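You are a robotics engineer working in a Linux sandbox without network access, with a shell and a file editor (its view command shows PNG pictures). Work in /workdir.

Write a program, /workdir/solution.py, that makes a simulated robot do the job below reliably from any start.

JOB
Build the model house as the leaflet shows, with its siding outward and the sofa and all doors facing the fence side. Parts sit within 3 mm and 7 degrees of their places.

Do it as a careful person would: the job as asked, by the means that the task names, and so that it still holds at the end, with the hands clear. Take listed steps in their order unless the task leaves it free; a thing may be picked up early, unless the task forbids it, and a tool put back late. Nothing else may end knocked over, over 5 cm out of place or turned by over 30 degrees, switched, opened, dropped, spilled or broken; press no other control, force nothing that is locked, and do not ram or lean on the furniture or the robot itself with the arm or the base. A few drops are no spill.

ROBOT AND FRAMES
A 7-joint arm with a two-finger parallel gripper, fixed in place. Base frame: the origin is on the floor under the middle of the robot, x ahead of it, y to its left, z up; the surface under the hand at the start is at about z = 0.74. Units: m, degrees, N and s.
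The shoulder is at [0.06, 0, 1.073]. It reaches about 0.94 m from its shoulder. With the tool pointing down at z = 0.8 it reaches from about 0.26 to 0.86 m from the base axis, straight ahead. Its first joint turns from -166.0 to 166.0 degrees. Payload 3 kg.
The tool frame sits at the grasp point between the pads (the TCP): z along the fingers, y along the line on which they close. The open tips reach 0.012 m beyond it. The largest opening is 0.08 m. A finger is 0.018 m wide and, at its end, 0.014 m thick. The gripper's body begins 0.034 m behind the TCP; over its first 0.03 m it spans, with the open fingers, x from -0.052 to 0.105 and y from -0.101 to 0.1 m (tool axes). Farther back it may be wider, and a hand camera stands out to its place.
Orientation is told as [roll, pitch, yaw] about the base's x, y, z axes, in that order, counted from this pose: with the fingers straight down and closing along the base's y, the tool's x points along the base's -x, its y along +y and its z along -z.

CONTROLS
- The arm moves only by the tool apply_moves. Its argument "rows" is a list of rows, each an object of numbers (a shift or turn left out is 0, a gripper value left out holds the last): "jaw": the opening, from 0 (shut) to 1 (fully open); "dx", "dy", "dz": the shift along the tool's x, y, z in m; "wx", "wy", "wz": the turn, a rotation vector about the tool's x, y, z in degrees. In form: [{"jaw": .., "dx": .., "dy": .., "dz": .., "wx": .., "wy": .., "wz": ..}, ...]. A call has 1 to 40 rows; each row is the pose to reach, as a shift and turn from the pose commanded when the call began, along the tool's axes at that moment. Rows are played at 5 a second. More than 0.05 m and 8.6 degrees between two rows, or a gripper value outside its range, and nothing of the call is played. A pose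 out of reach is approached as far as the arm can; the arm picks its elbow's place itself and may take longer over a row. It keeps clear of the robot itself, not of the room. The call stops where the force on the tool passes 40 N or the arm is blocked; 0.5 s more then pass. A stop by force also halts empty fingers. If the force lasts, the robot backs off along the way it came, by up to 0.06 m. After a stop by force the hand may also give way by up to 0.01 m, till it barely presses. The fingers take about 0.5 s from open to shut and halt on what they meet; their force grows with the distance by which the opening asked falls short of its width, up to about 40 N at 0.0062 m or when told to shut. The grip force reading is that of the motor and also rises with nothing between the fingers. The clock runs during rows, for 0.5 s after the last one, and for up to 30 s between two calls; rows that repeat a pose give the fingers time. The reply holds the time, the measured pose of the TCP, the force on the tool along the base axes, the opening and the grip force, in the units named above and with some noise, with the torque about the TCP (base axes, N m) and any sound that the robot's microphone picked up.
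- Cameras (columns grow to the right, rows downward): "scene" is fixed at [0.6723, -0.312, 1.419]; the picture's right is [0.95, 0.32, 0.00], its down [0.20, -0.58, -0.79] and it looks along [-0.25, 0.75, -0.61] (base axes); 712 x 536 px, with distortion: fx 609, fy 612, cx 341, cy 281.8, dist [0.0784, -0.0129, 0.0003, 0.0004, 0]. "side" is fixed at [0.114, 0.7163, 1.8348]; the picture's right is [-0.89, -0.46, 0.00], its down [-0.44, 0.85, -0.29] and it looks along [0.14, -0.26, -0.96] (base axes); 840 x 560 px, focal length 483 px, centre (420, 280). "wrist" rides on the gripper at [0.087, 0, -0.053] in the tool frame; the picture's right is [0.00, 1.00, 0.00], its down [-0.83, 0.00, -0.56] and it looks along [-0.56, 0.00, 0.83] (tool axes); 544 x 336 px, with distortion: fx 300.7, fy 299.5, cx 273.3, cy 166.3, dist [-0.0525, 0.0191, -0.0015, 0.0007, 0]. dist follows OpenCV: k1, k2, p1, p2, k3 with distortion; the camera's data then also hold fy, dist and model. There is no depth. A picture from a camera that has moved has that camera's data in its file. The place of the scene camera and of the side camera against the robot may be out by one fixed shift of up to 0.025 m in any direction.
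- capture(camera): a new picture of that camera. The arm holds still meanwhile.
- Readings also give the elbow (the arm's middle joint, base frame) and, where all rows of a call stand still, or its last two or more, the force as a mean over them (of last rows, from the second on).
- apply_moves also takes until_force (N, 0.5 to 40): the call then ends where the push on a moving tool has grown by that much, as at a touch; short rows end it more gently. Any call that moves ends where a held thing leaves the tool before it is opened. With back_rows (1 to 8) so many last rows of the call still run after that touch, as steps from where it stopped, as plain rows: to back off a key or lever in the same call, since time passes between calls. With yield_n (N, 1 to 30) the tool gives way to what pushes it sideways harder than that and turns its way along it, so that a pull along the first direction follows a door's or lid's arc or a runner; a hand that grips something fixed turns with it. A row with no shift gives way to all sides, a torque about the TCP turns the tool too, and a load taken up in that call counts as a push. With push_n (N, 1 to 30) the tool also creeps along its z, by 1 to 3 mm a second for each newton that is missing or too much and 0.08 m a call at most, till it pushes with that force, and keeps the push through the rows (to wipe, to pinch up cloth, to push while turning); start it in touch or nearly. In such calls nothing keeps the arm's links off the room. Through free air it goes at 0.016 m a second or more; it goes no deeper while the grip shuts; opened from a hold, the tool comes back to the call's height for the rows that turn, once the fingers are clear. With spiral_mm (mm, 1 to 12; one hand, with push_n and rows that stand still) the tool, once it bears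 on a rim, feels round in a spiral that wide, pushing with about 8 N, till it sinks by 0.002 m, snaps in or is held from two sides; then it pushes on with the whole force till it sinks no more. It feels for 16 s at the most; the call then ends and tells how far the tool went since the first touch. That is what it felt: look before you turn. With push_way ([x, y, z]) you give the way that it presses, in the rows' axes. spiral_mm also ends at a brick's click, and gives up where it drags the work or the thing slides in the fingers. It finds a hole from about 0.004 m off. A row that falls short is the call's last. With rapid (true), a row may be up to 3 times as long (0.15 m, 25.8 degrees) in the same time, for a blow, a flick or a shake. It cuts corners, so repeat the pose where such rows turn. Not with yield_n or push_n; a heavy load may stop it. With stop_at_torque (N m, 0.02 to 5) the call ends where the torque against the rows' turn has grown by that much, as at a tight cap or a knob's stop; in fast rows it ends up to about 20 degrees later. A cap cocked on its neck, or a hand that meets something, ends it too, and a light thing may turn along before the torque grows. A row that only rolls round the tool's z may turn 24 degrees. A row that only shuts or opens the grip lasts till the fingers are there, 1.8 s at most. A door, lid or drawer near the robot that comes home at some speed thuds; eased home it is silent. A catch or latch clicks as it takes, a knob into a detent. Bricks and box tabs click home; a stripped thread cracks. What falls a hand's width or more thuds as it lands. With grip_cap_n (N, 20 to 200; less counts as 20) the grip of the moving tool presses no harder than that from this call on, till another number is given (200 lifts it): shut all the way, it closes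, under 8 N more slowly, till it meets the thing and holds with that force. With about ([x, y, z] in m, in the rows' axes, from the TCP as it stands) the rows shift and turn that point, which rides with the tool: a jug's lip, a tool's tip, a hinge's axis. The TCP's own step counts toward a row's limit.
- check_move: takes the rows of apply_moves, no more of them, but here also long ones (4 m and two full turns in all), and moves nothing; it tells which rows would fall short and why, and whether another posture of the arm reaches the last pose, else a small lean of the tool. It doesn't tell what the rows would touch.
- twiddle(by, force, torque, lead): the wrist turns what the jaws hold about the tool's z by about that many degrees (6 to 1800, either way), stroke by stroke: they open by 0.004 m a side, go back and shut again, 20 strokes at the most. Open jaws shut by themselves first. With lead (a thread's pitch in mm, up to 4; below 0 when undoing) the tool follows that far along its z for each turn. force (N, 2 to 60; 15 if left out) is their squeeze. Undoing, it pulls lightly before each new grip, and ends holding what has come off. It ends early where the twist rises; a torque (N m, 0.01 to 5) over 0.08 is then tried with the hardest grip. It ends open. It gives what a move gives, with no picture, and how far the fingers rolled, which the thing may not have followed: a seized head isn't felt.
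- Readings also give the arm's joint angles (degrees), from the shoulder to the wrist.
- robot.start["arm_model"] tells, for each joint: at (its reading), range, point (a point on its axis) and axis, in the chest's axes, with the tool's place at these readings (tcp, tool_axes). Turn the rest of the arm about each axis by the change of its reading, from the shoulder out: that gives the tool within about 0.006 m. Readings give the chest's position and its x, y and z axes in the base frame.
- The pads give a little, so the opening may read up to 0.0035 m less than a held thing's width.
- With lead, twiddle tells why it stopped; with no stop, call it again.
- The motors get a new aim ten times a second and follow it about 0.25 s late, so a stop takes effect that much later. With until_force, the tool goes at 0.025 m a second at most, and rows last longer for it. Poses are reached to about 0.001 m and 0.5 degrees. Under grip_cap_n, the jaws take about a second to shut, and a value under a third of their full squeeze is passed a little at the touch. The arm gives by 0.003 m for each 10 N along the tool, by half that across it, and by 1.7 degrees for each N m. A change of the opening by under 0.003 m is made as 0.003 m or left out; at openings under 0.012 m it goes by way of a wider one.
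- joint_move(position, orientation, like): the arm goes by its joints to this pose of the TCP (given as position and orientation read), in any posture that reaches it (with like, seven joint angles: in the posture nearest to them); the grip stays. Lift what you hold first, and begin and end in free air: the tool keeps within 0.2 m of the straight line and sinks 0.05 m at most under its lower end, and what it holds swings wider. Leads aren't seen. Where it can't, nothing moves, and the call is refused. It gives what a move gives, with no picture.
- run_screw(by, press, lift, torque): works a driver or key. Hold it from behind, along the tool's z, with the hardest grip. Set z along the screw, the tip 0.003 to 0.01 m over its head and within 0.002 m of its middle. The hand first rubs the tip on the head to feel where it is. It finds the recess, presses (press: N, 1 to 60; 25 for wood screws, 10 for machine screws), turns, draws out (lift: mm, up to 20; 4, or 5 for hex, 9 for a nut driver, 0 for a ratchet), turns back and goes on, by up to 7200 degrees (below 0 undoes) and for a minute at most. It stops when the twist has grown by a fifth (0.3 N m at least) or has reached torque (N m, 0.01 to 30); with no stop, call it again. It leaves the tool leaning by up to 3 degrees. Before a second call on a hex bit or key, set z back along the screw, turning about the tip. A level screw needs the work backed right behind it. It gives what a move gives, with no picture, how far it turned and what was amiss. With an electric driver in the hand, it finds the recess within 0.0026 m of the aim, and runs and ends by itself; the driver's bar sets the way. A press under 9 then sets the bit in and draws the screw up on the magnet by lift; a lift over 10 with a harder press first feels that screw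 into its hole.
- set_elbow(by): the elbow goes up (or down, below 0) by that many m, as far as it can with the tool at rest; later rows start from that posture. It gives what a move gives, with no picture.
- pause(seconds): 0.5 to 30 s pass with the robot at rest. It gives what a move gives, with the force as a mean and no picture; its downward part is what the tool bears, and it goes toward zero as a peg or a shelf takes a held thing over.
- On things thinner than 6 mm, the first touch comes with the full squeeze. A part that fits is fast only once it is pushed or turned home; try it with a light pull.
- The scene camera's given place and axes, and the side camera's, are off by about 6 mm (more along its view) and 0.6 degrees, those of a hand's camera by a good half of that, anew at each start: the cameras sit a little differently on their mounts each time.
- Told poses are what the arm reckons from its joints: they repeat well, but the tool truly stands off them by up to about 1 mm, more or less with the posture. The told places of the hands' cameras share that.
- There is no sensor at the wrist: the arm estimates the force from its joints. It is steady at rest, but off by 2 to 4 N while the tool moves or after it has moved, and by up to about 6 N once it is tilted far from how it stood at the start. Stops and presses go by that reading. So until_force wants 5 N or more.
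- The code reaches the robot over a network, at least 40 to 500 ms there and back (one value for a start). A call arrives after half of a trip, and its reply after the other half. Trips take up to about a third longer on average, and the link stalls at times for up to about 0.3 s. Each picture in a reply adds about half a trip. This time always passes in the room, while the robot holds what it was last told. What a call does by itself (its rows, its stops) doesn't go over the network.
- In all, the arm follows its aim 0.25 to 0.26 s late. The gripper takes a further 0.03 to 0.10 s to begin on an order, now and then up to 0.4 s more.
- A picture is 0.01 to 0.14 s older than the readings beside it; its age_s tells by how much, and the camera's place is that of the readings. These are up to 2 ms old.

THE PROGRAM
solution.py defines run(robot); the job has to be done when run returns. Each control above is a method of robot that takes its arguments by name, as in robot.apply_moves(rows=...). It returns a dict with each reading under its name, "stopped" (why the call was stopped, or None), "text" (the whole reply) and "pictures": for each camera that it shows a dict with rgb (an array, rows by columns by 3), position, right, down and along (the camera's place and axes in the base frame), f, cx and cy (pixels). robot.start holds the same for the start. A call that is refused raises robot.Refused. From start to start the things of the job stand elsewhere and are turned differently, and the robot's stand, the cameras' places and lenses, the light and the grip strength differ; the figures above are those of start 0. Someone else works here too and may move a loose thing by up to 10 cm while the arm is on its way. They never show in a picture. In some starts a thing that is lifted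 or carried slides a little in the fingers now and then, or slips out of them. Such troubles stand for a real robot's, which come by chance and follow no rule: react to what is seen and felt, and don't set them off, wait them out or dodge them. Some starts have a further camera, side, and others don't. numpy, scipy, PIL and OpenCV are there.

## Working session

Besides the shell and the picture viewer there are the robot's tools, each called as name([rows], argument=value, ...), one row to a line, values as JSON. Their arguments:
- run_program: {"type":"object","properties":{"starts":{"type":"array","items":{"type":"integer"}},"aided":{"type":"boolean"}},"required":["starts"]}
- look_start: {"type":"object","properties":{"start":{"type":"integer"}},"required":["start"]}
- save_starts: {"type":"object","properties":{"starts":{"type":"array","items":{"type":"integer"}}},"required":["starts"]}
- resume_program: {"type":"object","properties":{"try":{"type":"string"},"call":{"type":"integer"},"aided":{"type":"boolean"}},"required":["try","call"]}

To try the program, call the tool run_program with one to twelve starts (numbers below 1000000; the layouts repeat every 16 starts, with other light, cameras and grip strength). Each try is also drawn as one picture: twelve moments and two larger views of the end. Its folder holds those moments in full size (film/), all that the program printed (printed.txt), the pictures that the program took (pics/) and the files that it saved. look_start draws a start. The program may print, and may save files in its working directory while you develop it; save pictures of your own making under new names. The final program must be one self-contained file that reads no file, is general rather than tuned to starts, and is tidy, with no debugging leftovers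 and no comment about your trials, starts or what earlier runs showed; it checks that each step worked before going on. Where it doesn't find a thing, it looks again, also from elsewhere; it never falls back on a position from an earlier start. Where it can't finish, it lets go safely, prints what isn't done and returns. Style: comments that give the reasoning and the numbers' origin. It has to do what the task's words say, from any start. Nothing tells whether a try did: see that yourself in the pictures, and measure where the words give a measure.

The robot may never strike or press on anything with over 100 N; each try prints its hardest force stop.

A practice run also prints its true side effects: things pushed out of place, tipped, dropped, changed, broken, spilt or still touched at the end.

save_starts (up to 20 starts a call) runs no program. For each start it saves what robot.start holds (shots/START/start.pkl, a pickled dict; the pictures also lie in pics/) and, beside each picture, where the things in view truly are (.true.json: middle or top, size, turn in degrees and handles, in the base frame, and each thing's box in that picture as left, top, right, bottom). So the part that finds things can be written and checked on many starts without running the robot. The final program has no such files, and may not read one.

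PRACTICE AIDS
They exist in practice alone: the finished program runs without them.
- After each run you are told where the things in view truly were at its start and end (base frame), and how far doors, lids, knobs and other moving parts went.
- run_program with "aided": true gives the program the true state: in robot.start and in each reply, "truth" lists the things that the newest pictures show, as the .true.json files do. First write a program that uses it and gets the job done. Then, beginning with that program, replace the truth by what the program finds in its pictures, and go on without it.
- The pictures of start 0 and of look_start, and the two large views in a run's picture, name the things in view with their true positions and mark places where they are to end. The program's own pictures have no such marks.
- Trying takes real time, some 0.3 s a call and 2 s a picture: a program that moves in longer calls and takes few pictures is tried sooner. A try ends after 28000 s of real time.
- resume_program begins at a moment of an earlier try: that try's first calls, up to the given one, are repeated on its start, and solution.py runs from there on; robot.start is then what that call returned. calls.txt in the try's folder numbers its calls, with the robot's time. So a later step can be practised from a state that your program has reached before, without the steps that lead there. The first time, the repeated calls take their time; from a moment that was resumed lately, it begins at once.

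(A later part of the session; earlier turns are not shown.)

```bash
cd /workdir; cat src/h_survey.py src/h_track.py
```

```text
# ---------------------------------------------------------------- the survey

LIKELY, SURE = 1.0, 1.35   # of a Finding's merit: edges and paint each count up to 1
LEAD = 0.06                # what one way round must have over the other to be believed


def lawn_in(picture):
    """Roughly where a fixed camera sees the most grass green within reach, or None."""
    view = View(picture)
    red, green, blue = cv2.split(view.smooth)
    rows, columns = np.nonzero((green > 1.18 * red) & (green > 1.35 * blue) & (green > 25))
    rays = np.c_[(np.c_[columns, rows] - view.centre) / view.focal, np.ones(len(rows))] @ view.told[:3, :3].T
    points = view.told[:3, 3] + rays * (TABLE - view.told[2, 3]) / rays[:, 2:]
    points = points[np.linalg.norm(points - SHOULDER, axis=1) < 0.94]
    if len(points) < 200:
        return None
    points = points[np.linalg.norm(points - np.median(points, axis=0), axis=1) < 1.1 * BASE.radius]
    return np.percentile(points, [3, 97], axis=0).mean(0) if len(points) else None


class Surveyor(Mover):
    """Finds the things on the table with the hand camera."""

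    def survey(self):
        self.views = []
        self.find_base()
        self.find_leaflet()
        self.unknown = TALLEST["part"]
        self.scan(0)
        self.calibrate()
        self.find_table()
        self.find_rack()
        for name, shape in LOOSE.items():
            self.put(self.find(name, shape))
        self.unknown, self.views = TALLEST["loose part"], []

    def add_view(self, target, distance, dip, headings):
        view = self.look_at(np.array(target), distance, dip, headings)
        self.views += [view] if view else []
        return [view] if view else []

    def find_base(self):
        hints = [lawn_in(picture) for name, picture in self.arm.robot.start["pictures"].items() if name != "wrist"]
        ahead = bearing(self.arm.at[:3, 3])
        sweep = [apply(flat(*SHOULDER[:2], TABLE, ahead + a), 0.52 * X) for a in (0, 35, -35, 70, -70)]
        for point in [h for h in hints if h is not None] + sweep:
            for aside in (25, -25):
                self.add_view(point, 0.43, 64, [bearing(point) + aside, bearing(point)])
            self.sight.take_white(self.views)
            found = self.candidates(self.views, "base", BASE, point, 0.35)
            if found and found[0].paint > 0.5:
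                body, _ = self.sight.fit(self.views, found[0].body, [], (10, 10, 10, 1, 1, 3), (12, 8, 5, 3))
                return self.put(body)
        raise Trouble("the base wasn't found")

    def find_leaflet(self):
        """It stands behind the base and faces the robot; the hand has to keep off it."""
        base = self.things["base"]
        away = base.at @ turn(Z, 0 if base.at[:2, 1] @ base.at[:2, 3] > 0 else 180)
        body, behind = Body("leaflet", LEAFLET, away), apply(away, (0, 0.22, 0.04))
        for aside in (0, 20, -20):
            starts = [away @ flat(0, 0.2, BASE.low[2], a) for a in range(-33, 34, 3)]
            found = self.sight.locate(self.views[-4:], body, [base], starts, 0.15, (5, 5, 5, 1, 1, 3))[0]
            if found.merit > LIKELY:
                return self.put(found.body)
            self.add_view(behind, 0.5, 50, [bearing(behind) + aside])
        raise Trouble("the leaflet wasn't found")

    def scan(self, aside):
        """Two rows of pictures along the table, which the leaflet stands square to."""
        square = flat(*self.things["base"].at[:2, 3], self.table, yaw_of(self.things["leaflet"].at))
        heading = yaw_of(square) + 90 + aside
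        near = [(x, -0.185, 0.35, 80) for x in (-0.33, -0.11, 0.11, 0.33, 0.5)]
        far = [(x, y, 0.38, 62) for x, y in ((0.5, 0.11), (0.3, 0.13), (-0.35, 0))]
        for x, y, distance, dip in near + far:
            point = apply(square, (x, y, 0))
            self.add_view(point, distance, dip, [heading, bearing(point)])
        self.sight.take_white(self.views)

    def calibrate(self):
        """The base seen with the hand turned all round tells where the camera really sits."""
        middle = self.things["base"].at[:3, 3]
        for aside, dip in ((150, 72), (75, 56), (-80, 56)):
            self.add_view(middle, 0.3, dip, bearing(middle) + aside * np.array([1, 0.85, 0.7]))
        base, _ = self.sight.fit(self.views, self.things["base"], self.others("base"), (10, 10, 10, 0.3, 0.3, 3),
                                 (12, 8, 5, 3, 2), calibrate=True)
        # The base leaves the camera's height open by a few mm; the fingers in the pictures settle it.
        rough, known, fits = self.sight.mount, fingers(FULL_OPENING), []
        for nearer in (0, 2.5 * MM, -2.5 * MM):
            self.sight.mount = shift(z=nearer) @ rough
            body, _ = self.sight.fit(self.views, base, self.others("base"), (3, 3, 3, 0.2, 0.2, 1), (10, 6, 4, 2),
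                                     calibrate=True, known=known)
            edges = np.mean([self.sight.quality(self.views, b, self.others(b.name))[0] for b in [body, *known]])
            fits.append((edges, body, self.sight.mount))
        edges, base, self.sight.mount = max(fits, key=lambda fit: fit[0])
        if edges < 0.5:
            raise Trouble("the camera couldn't be calibrated")
        self.table = base.at[2, 3] + BASE.low[2]
        self.put(self.standing(base))
        self.put(self.sight.fit(self.views, self.standing(self.things["leaflet"]), self.others("leaflet"),
                                RESTING, (8, 5, 3))[0])

    def find_table(self):
        """Its edges bound the search for parts, and tell where the wall and the furniture are."""
        leaflet = self.things["leaflet"].at
        starts = [leaflet @ flat(0, -0.1, 0, a) for a in np.arange(-18, 18.1, 1.5)]
        for aside in (30, -30, None):
            best, *rivals = self.sight.locate(self.views, Body("table", TABLE_TOP, leaflet), self.others(), starts,
                                              0.2, (10, 10, 0.5, 0.05, 0.05, 1))
            # Its rim is pale on pale, so it need only stand out from the other tries.
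            if best.edges > 0.4 or best.edges > 2 * max([0.1] + [rival.edges for rival in rivals]):
                self.top = best.body.moved(flat(*best.body.at[:2, 3], self.table, yaw_of(best.body.at)))
                return self.put(Body("surroundings", SURROUNDINGS, self.top.at))
            if aside:
                self.scan(aside)
        raise Trouble("the table's edges weren't found")

    def standing(self, body):
        """The body set level on the table."""
        return body.moved(flat(*body.at[:2, 3], self.table - body.shape.low[2], yaw_of(body.at)))

    def candidates(self, views, name, shape, centre, span):
        """Findings of a shape standing on the table at the likeliest patches of paint, the best first."""
        others, room, found = self.others(name), self.room(name, -1), []
        height = self.table + min(0.6 * (shape.high - shape.low)[2], 0.025)
        feet = self.sight.seeds(views, shape, height, centre, span, others) * [1, 1, 0] + self.table * Z
        if self.top:
            feet = feet[TABLE_TOP.clearance(apply(inv(self.top.at), feet - 0.01 * Z)) < 10 * MM]
        for foot in [f for f in feet if room.gap(f[None], 5 * MM) > 4 * MM][:6]:
            near = self.sight.best_views(views, foot, 3)
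            if near and not (found and found[-1].merit > SURE):
                found.append(self.sight.standing_near(near, Body(name, shape, np.eye(4)), others, self.table,
                                                      foot, 0.01 + 0.5 * shape.radius))
        return sorted(found, key=lambda f: -f.merit)

    def confirm(self, views, finding):
        """Looks closer, and at its front or back, unless a Finding is plain; gives a body or None."""
        name, shape, close = finding.body.name, finding.body.shape, []
        for look in range(3):
            middle = apply(finding.body.at, shape.middle)
            seen, lead = close + self.sight.best_views(views, middle, 2 if close else 3), np.inf
            if close:
                finding = self.sight.standing_near(seen, finding.body, self.others(name), self.table, middle,
                                                   0.005 + 0.2 * shape.radius)
            if shape.period == 360 and shape is not FULL_RACK:
                finding, rival = self.sight.either_way(seen, finding.body, self.others(name))
                lead = finding.merit - rival.merit
            if close and finding.merit < LIKELY:
                return None
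            if (finding.merit > SURE or close) and lead > LEAD / (1 + len(close)):
                return self.standing(finding.body)
            if look < 2:
                faces = yaw_of(finding.body.at) + np.array([90, -90, 60, -60, 120, -120])
                headings = faces if shape.period == 360 else bearing(middle) + np.array([0, 45, -45, 90])
                headings = sorted(headings, key=lambda h: abs(wrap(h - bearing(middle) - 30)))
                self.put(finding.body)
                close += self.add_view(middle, 0.19 + shape.radius, 50, np.roll(headings, -3 * look))
                del self.things[name]
        return None

    def find(self, name, shape):
        """Looks for a thing in the pictures so far, then in new ones from other sides."""
        for aside in (30, -30, None):
            found = self.candidates(self.views, name, shape, self.things["base"].at[:2, 3], 0.75)
            for finding in [f for f in found if f.merit > 0.8 * LIKELY][:3]:
                body = self.confirm(self.views, finding)
                if body:
                    return body
            if aside:
                self.scan(aside)
        raise Trouble(f"the {name} wasn't found")

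    def find_rack(self):
        """Finds the rack and its end with the fences, then which wall stands where and which way round."""
        self.put(self.standing(self.find("rack", FULL_RACK)))
        rack, views = self.things["rack"].at, []
        middle = apply(rack, 0.03 * Z)
        for heading in sorted(yaw_of(rack) + np.array([90, -90]), key=lambda h: abs(wrap(h - bearing(middle)))):
            views += self.add_view(middle, 0.28, 58, heading + np.array([0, 15, -15, 30, -30]))
            rack = max((self.fences_on(views, rack @ turn(Z, way)) for way in (0, 180)),
                       key=lambda found: sum(f.merit for f in found))
            self.put(rack[0].body)
            contents = rack[1:] + self.walls_on(views, rack[0].body.at)
            rack = rack[0].body.at
            if len(contents) == 6 and min(f.merit for f in contents) > LIKELY:
                for finding in contents:
                    at = flat(*finding.body.at[:2, 3], rack[2, 3], yaw_of(finding.body.at))
                    self.put(finding.body.moved(at), "rack")
                # Each slot takes a part that is no longer than the one it held, either way round.
                self.slots = [(Place("rack", (*slot, 0, yaw), TAB_DEEP), np.ptp(finding.body.shape.hull[:, 0]))
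                              for slot, finding in zip(RACK_FENCE_SLOTS + RACK_WALL_SLOTS, contents) for yaw in (0, 180)]
                return
        raise Trouble("the parts in the rack couldn't be told apart")

    def fences_on(self, views, at):
        """Findings of a rack about this pose and of the two fences in it."""
        views = views + self.sight.best_views(self.views, at[:3, 3], 2)
        rack = self.sight.locate(views, Body("rack", FULL_RACK, at), self.others("rack"), [at], 10 * MM)[0]
        rack.body = self.standing(rack.body)
        slots = [rack.body.at @ shift(x * MM, y * MM) for x, y in RACK_FENCE_SLOTS]
        fences = [self.sight.locate(views, Body(f"fence {k + 1}", FENCE, slot), [rack.body], [slot], 4 * MM)[0]
                  for k, slot in enumerate(slots)]
        return [Finding(Body("rack", RACK, rack.body.at), rack.edges, rack.paint), *fences]

    def walls_on(self, views, at):
        """Findings of the four walls in the rack, or none if two orders fit about as well."""
        unnamed = [Body(f"wall {k + 1}", WALLS["end wall"], at @ shift(x * MM, y * MM))
                   for k, (x, y) in enumerate(RACK_WALL_SLOTS)]
        found = [{shape: self.sight.either_way(views, Body(wall.name, shape, wall.at), self.others() + unnamed)[0]
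                  for shape in WALLS.values()} for wall in unnamed]
        wanted = [step.shape for step in STEPS if step.shape in WALLS.values()]
        orders = [[slot[shape] for slot, shape in zip(found, order)] for order in set(itertools.permutations(wanted))]
        best, rival = sorted(orders, key=lambda order: -sum(w.merit for w in order))[:2]
        return best if sum(w.merit - r.merit for w, r in zip(best, rival)) > LEAD else []
# ---------------------------------------------------------------- keeping track

# Leeways for a fit, in mm along and degrees about the axes of the base frame or, in hand, of the tool.
LEVEL = (3, 3, 0.5, 0.1, 0.1, 1)
PLAY = (0.5, 0.5, 0.1, 0.1, 0.1, 0.4)
IN_RACK = (2, 2, 0.3, 0.7, 0.7, 1)
IN_HAND = (0.7, 0.15, 0.3, 0.3, 0.8, 0.3)
SLIPPED = (0.4, 0.15, 0.6, 0.3, 1, 0.3)
SEATED = (1, 1, 1.5, 1, 1, 2)
MOVED = 0.13   # the job says by up to 10 cm


class Tracker(Surveyor):
    """Measures the things again as the work goes on, and finds those that have strayed."""

    def __init__(self, robot):
        super().__init__(robot)
        self.used = {"base": "base", "rack": "rack"}   # the thing that each step has chosen, by name

    def spot(self, place):
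        """The level frame of a Place."""
        return (self.things[self.used[place.carrier]] if place.carrier else self.top).at @ place.at

    def goal(self, place):
        return self.spot(place) @ place.rest

    def sits(self, part, place):
        """Within the job's 3 mm and 7 degrees, and with no corner left up on a rim (5 mm at least)."""
        goal, shape = self.goal(place), part.shape
        off = misplacement(shape, part.at, goal)
        moves = (apply(off, [shape.middle, *shape.hull]) - [shape.middle, *shape.hull]) @ goal[:3, :3].T
        return np.linalg.norm(moves[0]) < 3 * MM and apart(off, np.eye(4))[1] < 7 and np.abs(moves[:, 2]).max() < 3 * MM

    def stand_under(self, name):
        return self.stand_under(self.carriers[name]) if self.carriers[name] else name

    def stand_of(self, part):
        return Stand(part, self.room(part.name), in_slot=self.carriers[part.name] == "rack")

    def lose(self, name):
        self.lost[name] = self.things.pop(name)

    def look_round(self, point, distance, dip):
        views = [self.look_at(point, distance, dip, bearing(point) + aside + np.array([0, 25, -25]))
                 for aside in (-80, 0, 80, 160)]
        return [view for view in views if view]

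    def see_stand(self, views, name):
        """Measures the base or the rack anew. Where it has been moved, the hand goes to look for it."""
        old, others = self.standing(self.things[name]), self.others(name)
        body, _ = self.sight.fit(views, old, others, LEVEL)
        if not self.sight.shows(views, old, others) or self.sight.judge(views, body, others).merit > LIKELY:
            return self.follow(body)
        views = self.look_round(apply(old.at, old.shape.middle), 0.42, 72)
        others = [b for b in others if b.held or self.stand_under(b.name) != name]
        starts = turned_about_middle(old.shape, old.at, Z, range(-60, 61, 3))
        self.follow(self.standing(self.sight.locate(views, old, others, starts, MOVED)[0].body))
        body, _ = self.sight.fit(views, self.things[name], self.others(name), LEVEL)
        if self.sight.judge(views, body, self.others(name)).merit < LIKELY:
            self.follow(old)
            raise Trouble(f"the {name} wasn't found")
        self.follow(body)

    def see_carrier(self, views, name):
        """Measures what stands on the table under the named thing, then that thing itself."""
        self.see_stand(views, self.stand_under(name))
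        if self.carriers[name]:
            self.follow(self.sight.fit(views, self.things[name], self.others(name), PLAY, (3, 2))[0])

    def see_part(self, views, name):
        """A Finding of a part about where it was."""
        part = self.things[name]
        if self.carriers[name]:
            return self.sight.locate(views, part, self.others(name), [part.at], 5 * MM, IN_RACK)[0]
        near = turned_about_middle(part.shape, part.at, Z, (-8, -4, 0, 4, 8) if part.shape.period else [0])
        return self.sight.locate(views, part, self.others(name), near, 8 * MM)[0]

    def see_held(self, view, blocked):
        """Measures how the part sits in the fingers.

        The picture tells little along the line of sight, but a part's weight or a push
        can only slide it up or down the pads, and turn it. That is rare, so it has to be
        plain in the picture; a little less so once the part has been blocked on its way.
        """
        held, others = self.held, self.others(self.held.name)
        up = unit(self.arm.at[2, :3] * [1, 0, 1])
        _, points, pixels, normals = self.sight.outline(view, held, others)

        def slid_by(height):
            starts = [pose(height * up) @ turn(Y, angle) @ held.at for angle in range(-12, 13, 3)]
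            return self.sight.locate([view], held, others, starts, 4 * MM, SLIPPED, (up, 0.1 * np.cross(Y, up)), 1)[0]

        def plain(found):
            move = self.sight.in_camera(view, found.body) @ inv(self.sight.in_camera(view, held))
            # Close up, rounded edges are 2 or 3 pixels off their model anyway.
            moved = np.abs(dot(view.pixels(apply(move, points))[0] - pixels, normals)) > 4
            return moved.sum() > 0.15 * len(moved) and found.support > (1.3 if blocked else 2) * stayed.support + 10

        stayed = self.sight.judge([view], self.sight.fit([view], held, others, IN_HAND, (4, 2))[0], others)
        slid = filter(plain, map(slid_by, (-7 * MM, 0, 7 * MM)))
        self.held = max([stayed, *slid], key=lambda found: found.support).body

    def side_view(self, name, tool):
        """A picture across the hand camera's view at a grasp, where thin parts stand edge on."""
        part = self.things[name]
        middle, distance = apply(part.at, part.shape.middle), 0.17 + part.shape.radius

        def hidden(heading):
            eye = (aimed(middle, heading, 52, distance) @ TOLD_MOUNT)[:3, 3]
            return cast(eye, middle[None], self.others(name))[0][0] < 0.95

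        view = self.look_at(middle, distance, 52, sorted(yaw_of(tool) + np.array([90, -90, 50, -50]), key=hidden))
        return [view] if view else []

    def open_to(self, views, name):
        """Whether a built part can be judged. One under a floor or a roof is hidden, and also held down."""
        part, others = self.things[name], self.others(name)
        top = apply(part.at, [part.shape.high * Z])
        return cast(top[0] + Z, top, others)[0][0] == 1 and self.sight.shows(views, part, others)

    def seen_at(self, views, name, place):
        """Whether the pictures show a part in its place, rather than partly or wholly up on the rim."""
        part, starts = self.things[name], []
        for axis, long in zip(part.at[:3, :2].T, (part.shape.high - part.shape.low)[1::-1]):
            tilt = min(10, np.degrees(place.entry / long))
            starts += turned_about_middle(part.shape, raised(part.at, place.entry / 2), axis, (-tilt, tilt))
        found = [self.sight.locate(views, part, self.others(name), [start], 5 * MM, SEATED, keep=1)[0]
                 for start in [part.at, raised(part.at, place.entry), *starts]]
        # It was felt to go in, which settles a near tie.
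        best = max(found, key=lambda f: f.merit + LEAD / 2 * self.sits(f.body, place))
        return best.merit > 0.9 * LIKELY and self.sits(best.body, place)

    def find_again(self, name, home):
        """Looks for a lost part: round where it was last, then all over the table."""
        old = self.lost[name]

        def trace(views, centre, span, hints):
            ground = Ground([*self.others(), self.top], centre, span, self.table)
            hints = [*hints, *(self.goal(place) for place in [home] + [slot for slot, _ in self.slots])]
            return self.sight.trace(views, old, self.others(), ground, hints, max(home.entry, TAB_DEEP * MM))

        for aside in (None, 0, 30):
            if aside is None:
                centre, span = np.r_[apply(old.at, old.shape.middle)[:2], self.table + 0.03], 0.2
                views = self.look_round(centre, 0.33, 68)
            else:
                centre, span = self.top.at[:3, 3], 0.7
                self.scan(aside)
                views, self.views = self.views + self.look_round(self.things["base"].at[:3, 3], 0.36, 68), []
            for stand in ("base", "rack"):
                self.see_stand(views, stand)
            found = trace(views, centre, span, [old.at])
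            middle = apply(found.body.at, old.shape.middle)
            views = self.look_round(middle, 0.17 + old.shape.radius, 58) if found.merit > 0.5 * LIKELY else []
            found = trace(views, middle, old.shape.radius + 0.03, [found.body.at]) if views else found
            if views and found.merit > LIKELY:
                del self.lost[name]
                in_rack = any(self.sits(found.body, slot) for slot, _ in self.slots)
                return self.put(self.settled(found.body), "rack" if in_rack else None)
        raise Trouble(f"the {name} wasn't found")

    def settled(self, part):
        """A part that seems to lie level on the table, the base or the rack is taken to do so exactly."""
        up, middle = part.at[2, :3], pose(apply(part.at, part.shape.middle))
        side = np.sign(up) * (np.abs(up) > np.cos(np.radians(3)))
        if not side.any():
            return part
        level = middle @ from_step(np.r_[0, 0, 0, np.cross(part.at[:3, :3] @ side, Z)]) @ inv(middle) @ part.at
        floors = [self.table, self.things["base"].at[2, 3], self.things["rack"].at[2, 3]]
        gap = min(apply(level, part.shape.hull)[:, 2].min() - floors, key=abs)
        return part.moved(raised(level, -gap)) if abs(gap) < 2 * MM else part
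```

```bash
cd /workdir; cat src/f_plan.py; cat dev/hooks.py dev/x_log.py dev/build.py
```

```text
# ---------------------------------------------------------------- planning grasps

def skin(corners, step):
    """Points about a step apart (mm in, m out) on the faces of a convex solid."""
    points = []
    for a, b, c in corners[ConvexHull(corners).simplices]:
        n = int(max(np.linalg.norm([a - b, b - c, c - a], axis=1)) / step) + 1
        points += [a + (b - a) * i / n + (c - a) * j / n for i in range(n + 1) for j in range(n + 1 - i)]
    _, first = np.unique(np.round(np.array(points) / step), axis=0, return_index=True)
    return np.r_[corners, np.array(points)[first]] * MM


@functools.cache
def skin_of(shape):
    return np.concatenate([skin(corners / MM, 5) for corners in shape.corners])


# The hand in tool axes, from its data and side views: body, plug, camera, its bracket and the
# last link with its handle. A finger has a straight tip, 17 mm long, and a slanting shank.
HAND = np.concatenate([
    skin(np.r_[box(36, 202, (-35, -34)), box(64, 206, (-105, -95))], 8),
    skin(box((-53, -20), 36, (-100, -44)), 8), skin(box((72, 106), 40, (-75, -36)), 8),
    skin(box((20, 85), 30, (-100, -58)), 12), skin(drum(190, -150, -108, 16), 20)])
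HAND_CORNERS = HAND[ConvexHull(HAND).vertices]
FINGER_SKIN = np.r_[skin(box(18, (0, 14.2), (-5, 12)), 3),
                    skin(np.r_[box(18, (0, 16), (-7, -6)), box(21, (0, 27), (-34, -19))], 4)]
PAD_SPOTS = np.array([(x, 0, z) for x in np.arange(-7.5, 8) for z in range(-4, 12)])   # one for each square mm
MARGINS = (-7, -5, -2, 0, 2, 5, 9)   # mm by which a grasp may lie inside the edge of a face
WRIST_RADIUS = 0.062
STANDOFF = 0.06   # this far above a grasp, the part is in the middle of the hand camera's picture
BACK = 0.025      # and this far back from it, the pads are off the part


def finger_points(opening):
    one = FINGER_SKIN + opening / 2 * Y
    return np.r_[one, one * [1, -1, 1]]


def backed(tool, distance=BACK):
    """The tool drawn back from a grasp: as straight up as its pads can slide along the part."""
    return pose(distance * unit(Z - tool[2, 1] * tool[:3, 1])) @ tool


class Room:
    """Obstacles, each with all that lies under it: what clears them can also go straight up."""

    def __init__(self, bodies, floor):
        solids = [(planes @ inv(body.at), apply(body.at, corners))
                  for body in bodies for planes, corners in zip(body.shape.solids, body.shape.corners)]
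        self.floor = floor
        self.planes = [planes[planes[:, 2] > -0.5] for planes, _ in solids]
        self.lows = np.reshape([corners.min(0) - Z for _, corners in solids], (-1, 3))
        self.highs = np.reshape([corners.max(0) for _, corners in solids], (-1, 3))

    def gap(self, points, enough):
        """The least distance (a lower bound) of the points from the obstacles, up to enough."""
        axes = np.ascontiguousarray(points.T)
        low, high = axes.min(1), axes.max(1)
        least = min(enough, low[2] - self.floor)
        for k in np.flatnonzero(np.maximum(low - self.highs, self.lows - high).max(1) < least):
            near = ((axes < self.highs[k, :, None] + least) & (axes > self.lows[k, :, None] - least)).all(0)
            if near.any():
                least = min(least, outside(self.planes[k], points[near]).min())
        return least

    def hand_gap(self, tool, wrist, hinge, enough):
        """The same for the hand without its fingers, and for the wrist."""
        wrist = wrist + np.outer([-0.05, 0, 0.05], hinge)
        return min(self.gap(apply(tool, HAND), enough), self.gap(wrist, enough + WRIST_RADIUS) - WRIST_RADIUS)

    def passes(self, tools, load, margin):
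        """Whether the arm reaches all these poses with room round the hand and its load."""
        angles, wrists, hinges = reach_for(np.array(tools))
        return joint_room(angles).min() > 0 and all(
            min(self.gap(apply(tool, load), margin), self.hand_gap(tool, wrist, hinge, margin)) > 0.99 * margin
            for tool, wrist, hinge in zip(tools, wrists, hinges))


class Grasp:
    """The tool's pose in a part's frame, the width between the pads, the area (square mm)
    that a pad covers, and how poor a hold it is."""

    def __init__(self, tool, width, area, cost):
        self.tool, self.width, self.area, self.cost = tool, width, area, cost


def grasps_across(shape, corners, k):
    """The grasps that close along one axis of a box, every 10 degrees round that axis (in mm)."""
    low, high = corners.min(0), corners.max(0)
    middle, half, closing = (low + high) / 2, (high - low) / 2, np.eye(3)[k]
    face = [n for n in range(3) if n != k]
    # A face narrower than the pad is held as well as it can be once the pad covers it.
    full = np.prod(np.minimum(2 * half[face], 16))
    for angle in range(0, 360, 10):
        along = apply(turn(closing, angle), -np.eye(3)[face[1]])
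        axes = np.c_[np.cross(closing, along), closing, along]
        marks, deepest = [[middle[n]] for n in range(3)], np.full(3, np.nan)
        for n in face:
            marks[n] += [middle[n] + s * (half[n] - d) for s in (-1, 1) for d in MARGINS if d < half[n]]
            if abs(along[n]) > 0.6 and half[n] < 6:
                # A part that lies flat is taken with the fingertips 1.4 mm off what it lies on.
                floor = (shape.high if along[n] > 0 else shape.low)[n] / MM
                deepest[n] = floor - np.sign(along[n]) * (np.abs(axes[n]) @ (9, 0, 12) + 1.4)
                marks[n] += [deepest[n], deepest[n] - np.sign(along[n])]
        for point in itertools.product(*marks):
            pad = PAD_SPOTS @ axes.T + point
            on = (np.abs(pad - middle) <= half + 0.01).all(1)
            if on.sum() < (8 if (point == deepest).any() else 0.4 * full):
                continue
            # A narrow face under the pads' back edge alone gets wedged there.
            if PAD_SPOTS[on, 2].max() < 9:
                continue
            # Off-centre holds let the part's weight and the push of seating it turn it.
            lever = pad[on].mean(0) - shape.middle / MM
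            cost = (4 * max(0, 1 - on.sum() / full) + 20 / on.sum() + 0.03 * np.linalg.norm(lever[:2])
                    + 0.03 * abs(PAD_SPOTS[on, 0].mean()) + 0.008 * half[k])
            yield pose(np.multiply(point, MM), axes), 2 * half[k] * MM, on.sum(), cost


@functools.cache
def grasps_of(shape):
    out = []
    for corners, axes in shape.grips:
        for axis in axes:
            for tool, width, *rest in grasps_across(shape, corners, "xyz".index(axis)):
                behind = ((tool[:3, 3] - shape.hull) @ tool[:3, 2]).max()
                if (shape.clearance(apply(tool, finger_points(width + 1 * MM))).min() > 0
                        and (behind < 0.030 or shape.clearance(apply(tool, HAND[::3])).min() > 4 * MM)):
                    out += [Grasp(tool @ turn(Z, flip), width, *rest) for flip in (0, 180)]
    return out, np.array([g.tool for g in out]), np.array([g.cost for g in out])


@functools.cache
def rests_of(shape):
    """The ways to leave a part over a spot of the table: (pose, pose that it settles in, how unwelcome).

    A squat part may also be let go with a lean, from which it falls upright.
    """
    hulls = [ConvexHull(corners) for corners in shape.corners]
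    centre = np.average([(h.min_bound + h.max_bound) / 2 for h in hulls], 0, [h.volume for h in hulls])

    def lying(rot):
        points = apply(rot, shape.hull - centre)
        return shift(z=-points[:, 2].min()) @ rot @ pose(-centre)

    def height(rot):
        return apply(lying(rot), centre)[2]

    def tipping(rot, give):
        """The lean that it stands, on those points that come within some mm of the table."""
        points = apply(lying(rot), shape.hull)
        foot = points[points[:, 2] < give * MM, :2]
        return np.degrees(np.arctan2(min(foot.max(0).min(), -foot.min(0).max()), height(rot)))

    out = [(lying(side), lying(side), 1.5 + 10 / max(tipping(side, 0.1), 2))
           for side in SIDES_UP if tipping(side, 2) > 2.5]
    for axis in (X, -X, Y, -Y) if tipping(SIDES_UP[0], 0.1) > 15 else ():
        # It falls back as long as leaning it further would still raise its centre of weight.
        limit = next(a for a in range(180) if height(turn(axis, a + 1)) < height(turn(axis, a)))
        out += [(lying(turn(axis, lean)), out[0][0], 1.5 + 10 / (limit - lean) + lean / 10)
                for lean in {10, min(20, limit - 7), limit - 7}]
    ups = [min(tuple(np.round(rest[2, :3] @ like[:3, :3], 2) + 0.0) for like in shape.likes) for rest, _, _ in out]
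    return list(dict(zip(ups, out)).values())


class Hold:
    """A way to have a grasp on a part that lies somewhere: in which of its like poses, and how wide."""

    def __init__(self, like, opening, cost):
        self.like, self.opening, self.cost = like, opening, cost


class Leg:
    """One carry: from a start to an end, with one grasp."""

    def __init__(self, start, end, index):
        self.start, self.index, self.grasp = start.body, index, start.grasps[index]
        self.take = start.hold(index, True)
        self.cost = self.grasp.cost + self.take.cost + end.hold(index, False).cost


class Stand:
    """All grasps on a part in one pose, for leaving it and for taking it.

    Their costs start as cheap lower bounds, and are made true on demand.
    """

    def __init__(self, body, room, in_slot=False):
        self.body, self.room, self.judged = body, room, {}
        self.grasps, tools, self.grasp_costs = grasps_of(body.shape)
        # The play of a slot lets the jaws take a part 5 degrees aslant, which gains 2 cm of reach.
        slants = [shift(z=-TAB_DEEP / 2 * MM) @ turn(X, a) @ shift(z=TAB_DEEP / 2 * MM) for a in (-5, 5) if in_slot]
        self.likes = [slant @ like for slant in [np.eye(4), *slants] for like in body.shape.likes]
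        tools = body.at @ np.array(self.likes)[:, None] @ tools
        lean = np.degrees(np.arccos(np.clip(-tools[..., 2, 2], -1, 1)))
        fair = lean < 82
        tools, lean = tools[fair], lean[fair]
        hand = (tools[:, 2, :3] @ HAND_CORNERS.T).min(1) + tools[:, 2, 3] - room.floor
        tips = tools[:, 2, 3] - np.abs(tools[:, 2, :3]) @ (9 * MM, 0, 12 * MM) - room.floor
        clear = (hand > 4 * MM) & (tips > 1 * MM)
        fair[fair], tools, lean = clear, tools[clear], lean[clear]
        angles = reach_for(tools)[0]
        joints = np.minimum(joint_room(angles), joint_room(reach_for(raised(tools, 1.5 * STANDOFF))[0]))
        self.strain = np.full(fair.shape, np.inf, np.float32)
        self.strain[fair] = np.where(joints > 3, lean / 30 + (lean / 40) ** 2 + 0.002 * np.abs(angles[:, 6])
                                     + np.maximum(0, 20 / np.maximum(joints, 3) - 1) / 2, np.inf)
        self.strain[len(body.shape.likes):] += 2
        cramp = np.zeros(fair.shape, np.float32)
        cramp[fair] = np.maximum(0, 15 * MM / hand[clear] - 1) + np.maximum(0, 5 * MM / tips[clear] - 2)
        self.bounds = self.strain + cramp
        self.costs = {taking: self.bounds.min(0) for taking in (False, True)}

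    def judge(self, k, index, taking):
        grasp, shape = self.grasps[index], self.body.shape
        tool = self.body.at @ self.likes[k] @ grasp.tool
        ends = [tool, backed(tool)] if abs(tool[2, 1]) > 0.1 else [tool]
        hand = best = None
        for spare in (7 * MM, 4 * MM, 2 * MM) if taking else (3 * MM, 2 * MM):
            # Openings under 12 mm are made by way of a wider one.
            opening = float(np.clip(grasp.width + 2 * spare, 12.5 * MM, FULL_OPENING))
            points = finger_points(opening)
            gap = min(self.room.gap(apply(end, points), 2.5 * MM) for end in ends)
            if gap > 1 * MM:
                hand = hand or min(self.room.hand_gap(end, *reach_for(end)[1:], 15 * MM) for end in ends)
                if hand < 4 * MM:
                    return None
                # The fingers must also get past the part itself on their way down or up.
                way = [tool, backed(tool, 0.008), backed(tool), raised(backed(tool), 0.02)]
                own = shape.clearance(np.concatenate([apply(inv(self.body.at) @ p, points) for p in way])).min()
                cost = 5 * MM / gap - 2 + max(0, (5 if taking else 3) * MM / max(own, 1e-6) - 1)
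                if own > 0.9 * MM and (best is None or cost < best[0]):
                    best = cost, opening
                if cost < 0.01:
                    break
        return best and Hold(self.likes[k], best[1], best[0] + self.strain[k, index] + 15 * MM / hand - 1)

    def hold(self, index, taking):
        """The best Hold for one grasp, or None."""
        if (index, taking) not in self.judged:
            best = None
            for k in np.argsort(self.bounds[:, index]):
                if self.bounds[k, index] >= (best.cost - 0.05 if best else np.inf):
                    break
                hold = self.judge(k, index, taking)
                if hold and (best is None or hold.cost < best.cost):
                    best = hold
            self.judged[index, taking] = best
            self.costs[taking][index] = best.cost if best else np.inf
        return self.judged[index, taking]

    def freedom(self):
        """About how many grasps have room to take the part, from a sample."""
        fair = np.random.default_rng(0).permutation(np.argwhere(np.isfinite(self.bounds)))
        return len(fair) * np.mean([bool(self.judge(k, index, True)) for k, index in fair[:40]] or [0])

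    def bounds_to(self, end):
        return self.grasp_costs + self.costs[True] + end.costs[False]

    def carry_to(self, end, start_first=False):
        """The cheapest Leg to another Stand, or None. The more cramped one is best judged first."""
        bounds, best = self.bounds_to(end), None
        ends = [(self, True), (end, False)][::1 if start_first else -1]
        for tried, index in enumerate(np.argsort(bounds)):
            # The longer the search has lasted, the less a small gain is worth.
            if bounds[index] >= (best.cost - 0.1 - 0.004 * tried if best else np.inf):
                break
            if all(stand.hold(index, taking) for stand, taking in ends):
                best = min(filter(None, (best, Leg(self, end, index))), key=lambda leg: leg.cost)
        return best


def cheapest_way(stops, tolls):
    """From the first stop to the second, by way of any others: (cost, first Leg, where that ends).

    A stop is the Stand in which the part is left, and the one in which it is taken again.
    The shortest way by lower bounds is made true leg by leg, till it holds.
    """
    ends, starts = zip(*stops)
    bounds = {start: [start.bounds_to(end).min() for end in ends] for start in set(starts)}
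    weights, legs = np.array([bounds[start] for start in starts]), {}
    while True:
        costs, before = dijkstra(np.where(np.isfinite(weights), weights + tolls, 0), indices=0,
                                 return_predecessors=True)
        if np.isinf(costs[1]):
            return None
        way = [1]
        while way[0] != 0:
            way.insert(0, before[way[0]])
        untried = [pair for pair in zip(way, way[1:]) if pair not in legs]
        if not untried:
            return costs[1], legs[0, way[1]], way[1]
        a, b = untried[0] if untried[0][0] == 0 else untried[-1]
        legs[a, b] = starts[a].carry_to(ends[b], start_first=a == 0)
        for i, j in [(a, k) for k in range(len(stops))] + [(k, b) for k in range(len(stops))]:
            if (i, j) not in legs:
                weights[i, j] = starts[i].bounds_to(ends[j]).min()
        weights[a, b] = legs[a, b].cost if legs[a, b] else np.inf
_wrap(Surveyor, 'candidates', after=lambda s, r, c, v, name, *a: L('cand', name, [_F(f) for f in r]))
_wrap(Surveyor, 'confirm', after=lambda s, r, c, v, f: L('  confirm', f.body.name, r is not None))
_wrap(Surveyor, 'calibrate', after=lambda s, r, c: L('calibrated', fmt(inv(TOLD_MOUNT) @ s.sight.mount), 'table %.4f' % s.table, _vs_truth(s.things['base'], s)))
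_wrap(Surveyor, 'survey', after=lambda s, r, c: (L('surveyed', [(_sn(b.shape), round(wrap(yaw_of(b.at) - yaw_of(s.things['rack'].at)))) for b in s.things.values() if 'wall' in b.name]), _dump(s, 'survey')))
_wrap(Mover, 'go_round', before=lambda s, *a: L('GO ROUND'))
def _lean(t): return np.degrees(np.arccos(-t[2, 2] * 0.99999)) * (1 if t[2, 0] > 0 else -1)
def _leg(s, leg):
    g = leg.grasp; t = leg.start.at @ leg.take.like @ g.tool
    L('TAKE', leg.start.name, 'c%.1f w%.0f a%d at %s lean %.0f j7 %.0f up %s' % (leg.cost, g.width / MM, g.area, np.round(g.tool[:3, 3] / MM), _lean(t), reach_for(t)[0][6], np.round(leg.start.at[2, :3], 2)))
_wrap(Builder, 'take', before=_leg, after=lambda s, r, c, leg: L('  taken w %.1f off %s' % (s.arm.width / MM, fmt(s.held.at @ leg.grasp.tool))))
def _sd(s, place):
    h = s.hold_at(place)
    if h and place.carrier in (None, 'rack') or h and abs(_lean(s.goal(place) @ h.like @ s.leg.grasp.tool)) > 5: L('  TO', place.carrier, np.round(place.at[:2, 3] / MM), 'up', np.round(place.rest[2, :3], 2), 'lean %.0f' % _lean(s.goal(place) @ h.like @ s.leg.grasp.tool))
_wrap(Builder, 'set_down', before=_sd)
_wrap(Builder, 'do', before=lambda s, step: _dump(s, 'do_' + step.name.replace(' ', '_')))
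_wrap(Tracker, 'see_part', after=lambda s, r, c, v, n: (L('  see_part', _F(r), fmt(inv(s.things[n].at) @ r.body.at), _vs_truth(r.body, s)), _dump(s, 'part')))
_wrap(Tracker, 'see_stand', before=lambda s, v, n: (s.things[n], _S['n']), after=lambda s, r, c, v, n: L('  see_stand' if c[1] == _S['n'] else '  STAND SOUGHT', n, _F(s.sight.judge(v, s.things[n], s.others(n))), fmt(inv(c[0].at) @ s.things[n].at)))
_wrap(Finder, 'locate', after=lambda s, r, c, *a, **k: _S.setdefault('found', []).append(r[0]))
def _seen(s, r, c, v, n, p):
    f = max(_S['found'], key=lambda f: f.merit + LEAD / 2 * s.sits(f.body, p))
    L('  PLACED' if r else '  NOT PLACED', n, _F(f), fmt(inv(s.things[n].at) @ f.body.at), _vs_truth(f.body, s)); len(v) <= 2 and _dump(s, 'placed')
_wrap(Tracker, 'seen_at', before=lambda *a: _S.update(found=[]), after=_seen)
def _after_go(s, r, c, path, opening=None, row=0, **o):
    if o.get('until_force'): L('  push%d' % o['until_force'], 'ok' if r else 'STOP', 'at-end %s F %s' % (np.round((s.at[:3, 3] - path[-1][:3, 3]) * 1000, 1), s.force))
_wrap(Arm, 'go', after=_after_go)
_wrap(Tracker, 'see_held', before=lambda s, v, blocked: s.held, after=lambda s, r, c, v, blocked: (L('  see_held', _F(s.sight.judge([v], s.held, s.others(c.name))), fmt(s.held.at @ inv(c.at)), 'MOVED' if np.abs(apply(s.held.at, c.shape.hull) - apply(c.at, c.shape.hull)).max() > 0.002 else '', _vs_truth(s.held.moved(s.arm.at @ s.held.at), s)), _dump(s, 'held')))
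_wrap(Arm, 'feel_down', before=lambda s, *a: s.at, after=lambda s, r, c, *a: L('  SPIRAL', np.round((s.at - c)[:3, 3] * 1000, 1), fmt(inv(c) @ s.at)))
_wrap(Surveyor, 'fences_on', after=lambda s, r, c, *a: L('  fences_on', [_F(f) for f in r]))
_wrap(Surveyor, 'walls_on', after=lambda s, r, c, *a: L('  walls_on', [_F(f) for f in r]))
_wrap(Arm, 'look', after=lambda s, r, c: setattr(r, 'n', _S['n']))
def _traced(sight, r, c, views, body, others, ground, hints, entry):
    b = _S['b']; L('  trace', body.name, _F(r), np.round(apply(r.body.at, body.shape.middle), 3), 'up', np.round(r.body.at[2, :3], 2), _vs_truth(r.body, b))
    _dump(b, 'trace', views=[(v.n, v.opening) for v in views], old=(body.name, _sn(body.shape), body.at), corner=ground.corner, span=len(ground.low) * CELL / 2, hints=hints, entry=entry, result=r.body.at)
_wrap(Tracer, 'trace', after=_traced)
_wrap(Builder, '__init__', after=lambda s, r, c, robot: _S.update(b=s))
_wrap(Builder, 'finish', after=lambda s, r, c: (L('DONE', len(s.done), 'MB', __import__('resource').getrusage(0).ru_maxrss // 1024), _dump(s, 'end')))
_print = print
def print(*a, **k):
    if 'file' not in k: L('PRINT', *a)
    _print(*a, **k)
# ---- development logging
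import pickle, time, traceback, os
_LOG = []
_S = {'n': 0, 't': 0, 'truth': None}
def L(*a):
    with open('log.txt', 'a') as f: print('[%d %.0fs cpu%.0f]' % (_S['n'], _S['t'], time.process_time()), *a, file=f)
def fmt(a):
    s = step_of(a); return ' '.join('%.1f' % v for v in np.r_[s[:3] * 1000, np.degrees(s[3:])])
class _R:
    def __init__(s, r): s.r = r; s.start = r.start; s.Refused = r.Refused
    def __getattr__(s, k):
        f = getattr(s.r, k)
        def g(**kw):
            _S['n'] += 1
            try: rep = f(**kw)
            except s.r.Refused as e: L('REFUSED', k, e); raise
            if rep.get('t'): _S['t'] = rep['t']
            if k == 'capture':
                _S['truth'] = rep.get('truth'); _S['pic'] = _S['n']
            else:
                extra = {a: b for a, b in kw.items() if a != 'rows'}
                txt = rep['text']; snd = [l for l in txt.split('\n') if 'sound' in l.lower() or 'heard' in l.lower()]
                if k != 'apply_moves' or (rep['stopped'] and 'as much as was asked' not in rep['stopped']) or snd or 'short' in txt:
                    L('  call', k, extra if k != 'joint_move' else '', 'stopped:', rep['stopped'], snd, 'F', rep.get('ft_force'), 'w', rep.get('grip_width'), 'j', rep.get('joint angles'), txt[:200] if 'short' in txt else '')
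                with open('calls.log', 'a') as fh: print(_S['n'], k, extra, len(kw.get('rows', [])), rep['position'], rep['orientation'], rep['ft_force'], rep['grip_width'], rep['gripper_force'], rep['joint angles'], rep['stopped'], file=fh)
            return rep
        return g
def _wrap(cls, name, before=None, after=None):
    f = getattr(cls, name)
    def g(self, *a, **k):
        c = before(self, *a, **k) if before else None
        r = f(self, *a, **k)
        if after: after(self, r, c, *a, **k)
        return r
    setattr(cls, name, g)
def _F(f): return 'e%.2f p%.2f' % (f.edges, f.paint)
_SHAPES = {**KINDS, 'base': BASE, 'rack': RACK, 'full rack': FULL_RACK, 'leaflet': LEAFLET, 'surroundings': SURROUNDINGS}
def _sn(sh): return [k for k, v in _SHAPES.items() if v is sh][0]
def _dump(b, tag, **more):
    enc = lambda x: x and (x.name, _sn(x.shape), x.at, x.held)
    os.makedirs('st', exist_ok=True)
    pickle.dump(dict(things=[enc(x) for x in b.things.values()], carriers=dict(b.carriers), held=enc(b.held), mount=b.sight.mount, white=b.sight.table_tint,
        table=b.table, built=dict(b.used), done=[x.name for x in b.done], lost=[enc(x) for x in b.lost.values()], slots=[l for _, l in getattr(b, 'slots', [])], **more, width=b.arm.width, skew=b.arm.skew, aim=b.arm.aim, at=b.arm.at, truth=_S['truth'], pic=_S.get('pic'),
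        top=b.top.at if b.top else None, ahead=b.arm.told_ahead), open('st/%03d_%s.pkl' % (_S['n'], tag), 'wb'))
def _vs_truth(body, b):
    body = body.moved(inv(b.arm.skew) @ body.at)
    best = None
    for t in _S['truth'] or []:
        if not isinstance(t, dict) or 'centre' not in t: continue
        c = apply(body.at, body.shape.hull); c = (c.min(0) + c.max(0)) / 2 if 0 else apply(body.at, body.shape.middle); d = c - t['centre']
        if _sn(body.shape).split()[-1] in t['name'] and (best is None or np.linalg.norm(d) < np.linalg.norm(best[0])): best = d, wrap(yaw_of(body.at) - t['yaw'], min(body.shape.period, 180) or 1e-9), t.get('tilt')
    return 'vs truth %s yaw %.1f tilt %s' % (np.round(best[0] * 1000, 1), best[1], best[2]) if best else ''
#HOOKS
_run = run
def run(robot):
    try: _run(_R(robot))
    except Exception: L(traceback.format_exc()); print(traceback.format_exc()[-600:])
    L('END')
"""build.py [final] [state=RUN:N] [extra dev modules]: concatenates src modules (+ logging unless final) into solution.py"""
import sys,os,glob,base64
parts=[open(f).read().strip('\n') for f in sorted(glob.glob('/workdir/src/*.py'))]
args=sys.argv[1:]
if 'final' not in args:
    parts.append(open('/workdir/dev/x_log.py').read().replace('#HOOKS',open('/workdir/dev/hooks.py').read()))
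    for m in args:
        if m.startswith('state='):
            r,n=m[6:].split(':'); f=sorted(glob.glob(f'/workdir/runs/{r}*/st/{int(n):03d}_*.pkl'))[0]; print(f)
            parts.append('import base64\n_STATE=pickle.loads(base64.b64decode(%r))\n'%base64.b64encode(open(f,'rb').read())+open('/workdir/dev/x_resume.py').read())
        else: parts.append(open(f'/workdir/dev/{m}.py').read())
open('/workdir/solution.py','w').write('\n\n\n'.join(parts)+'\n')
compile(open('/workdir/solution.py').read(),'solution.py','exec')
```

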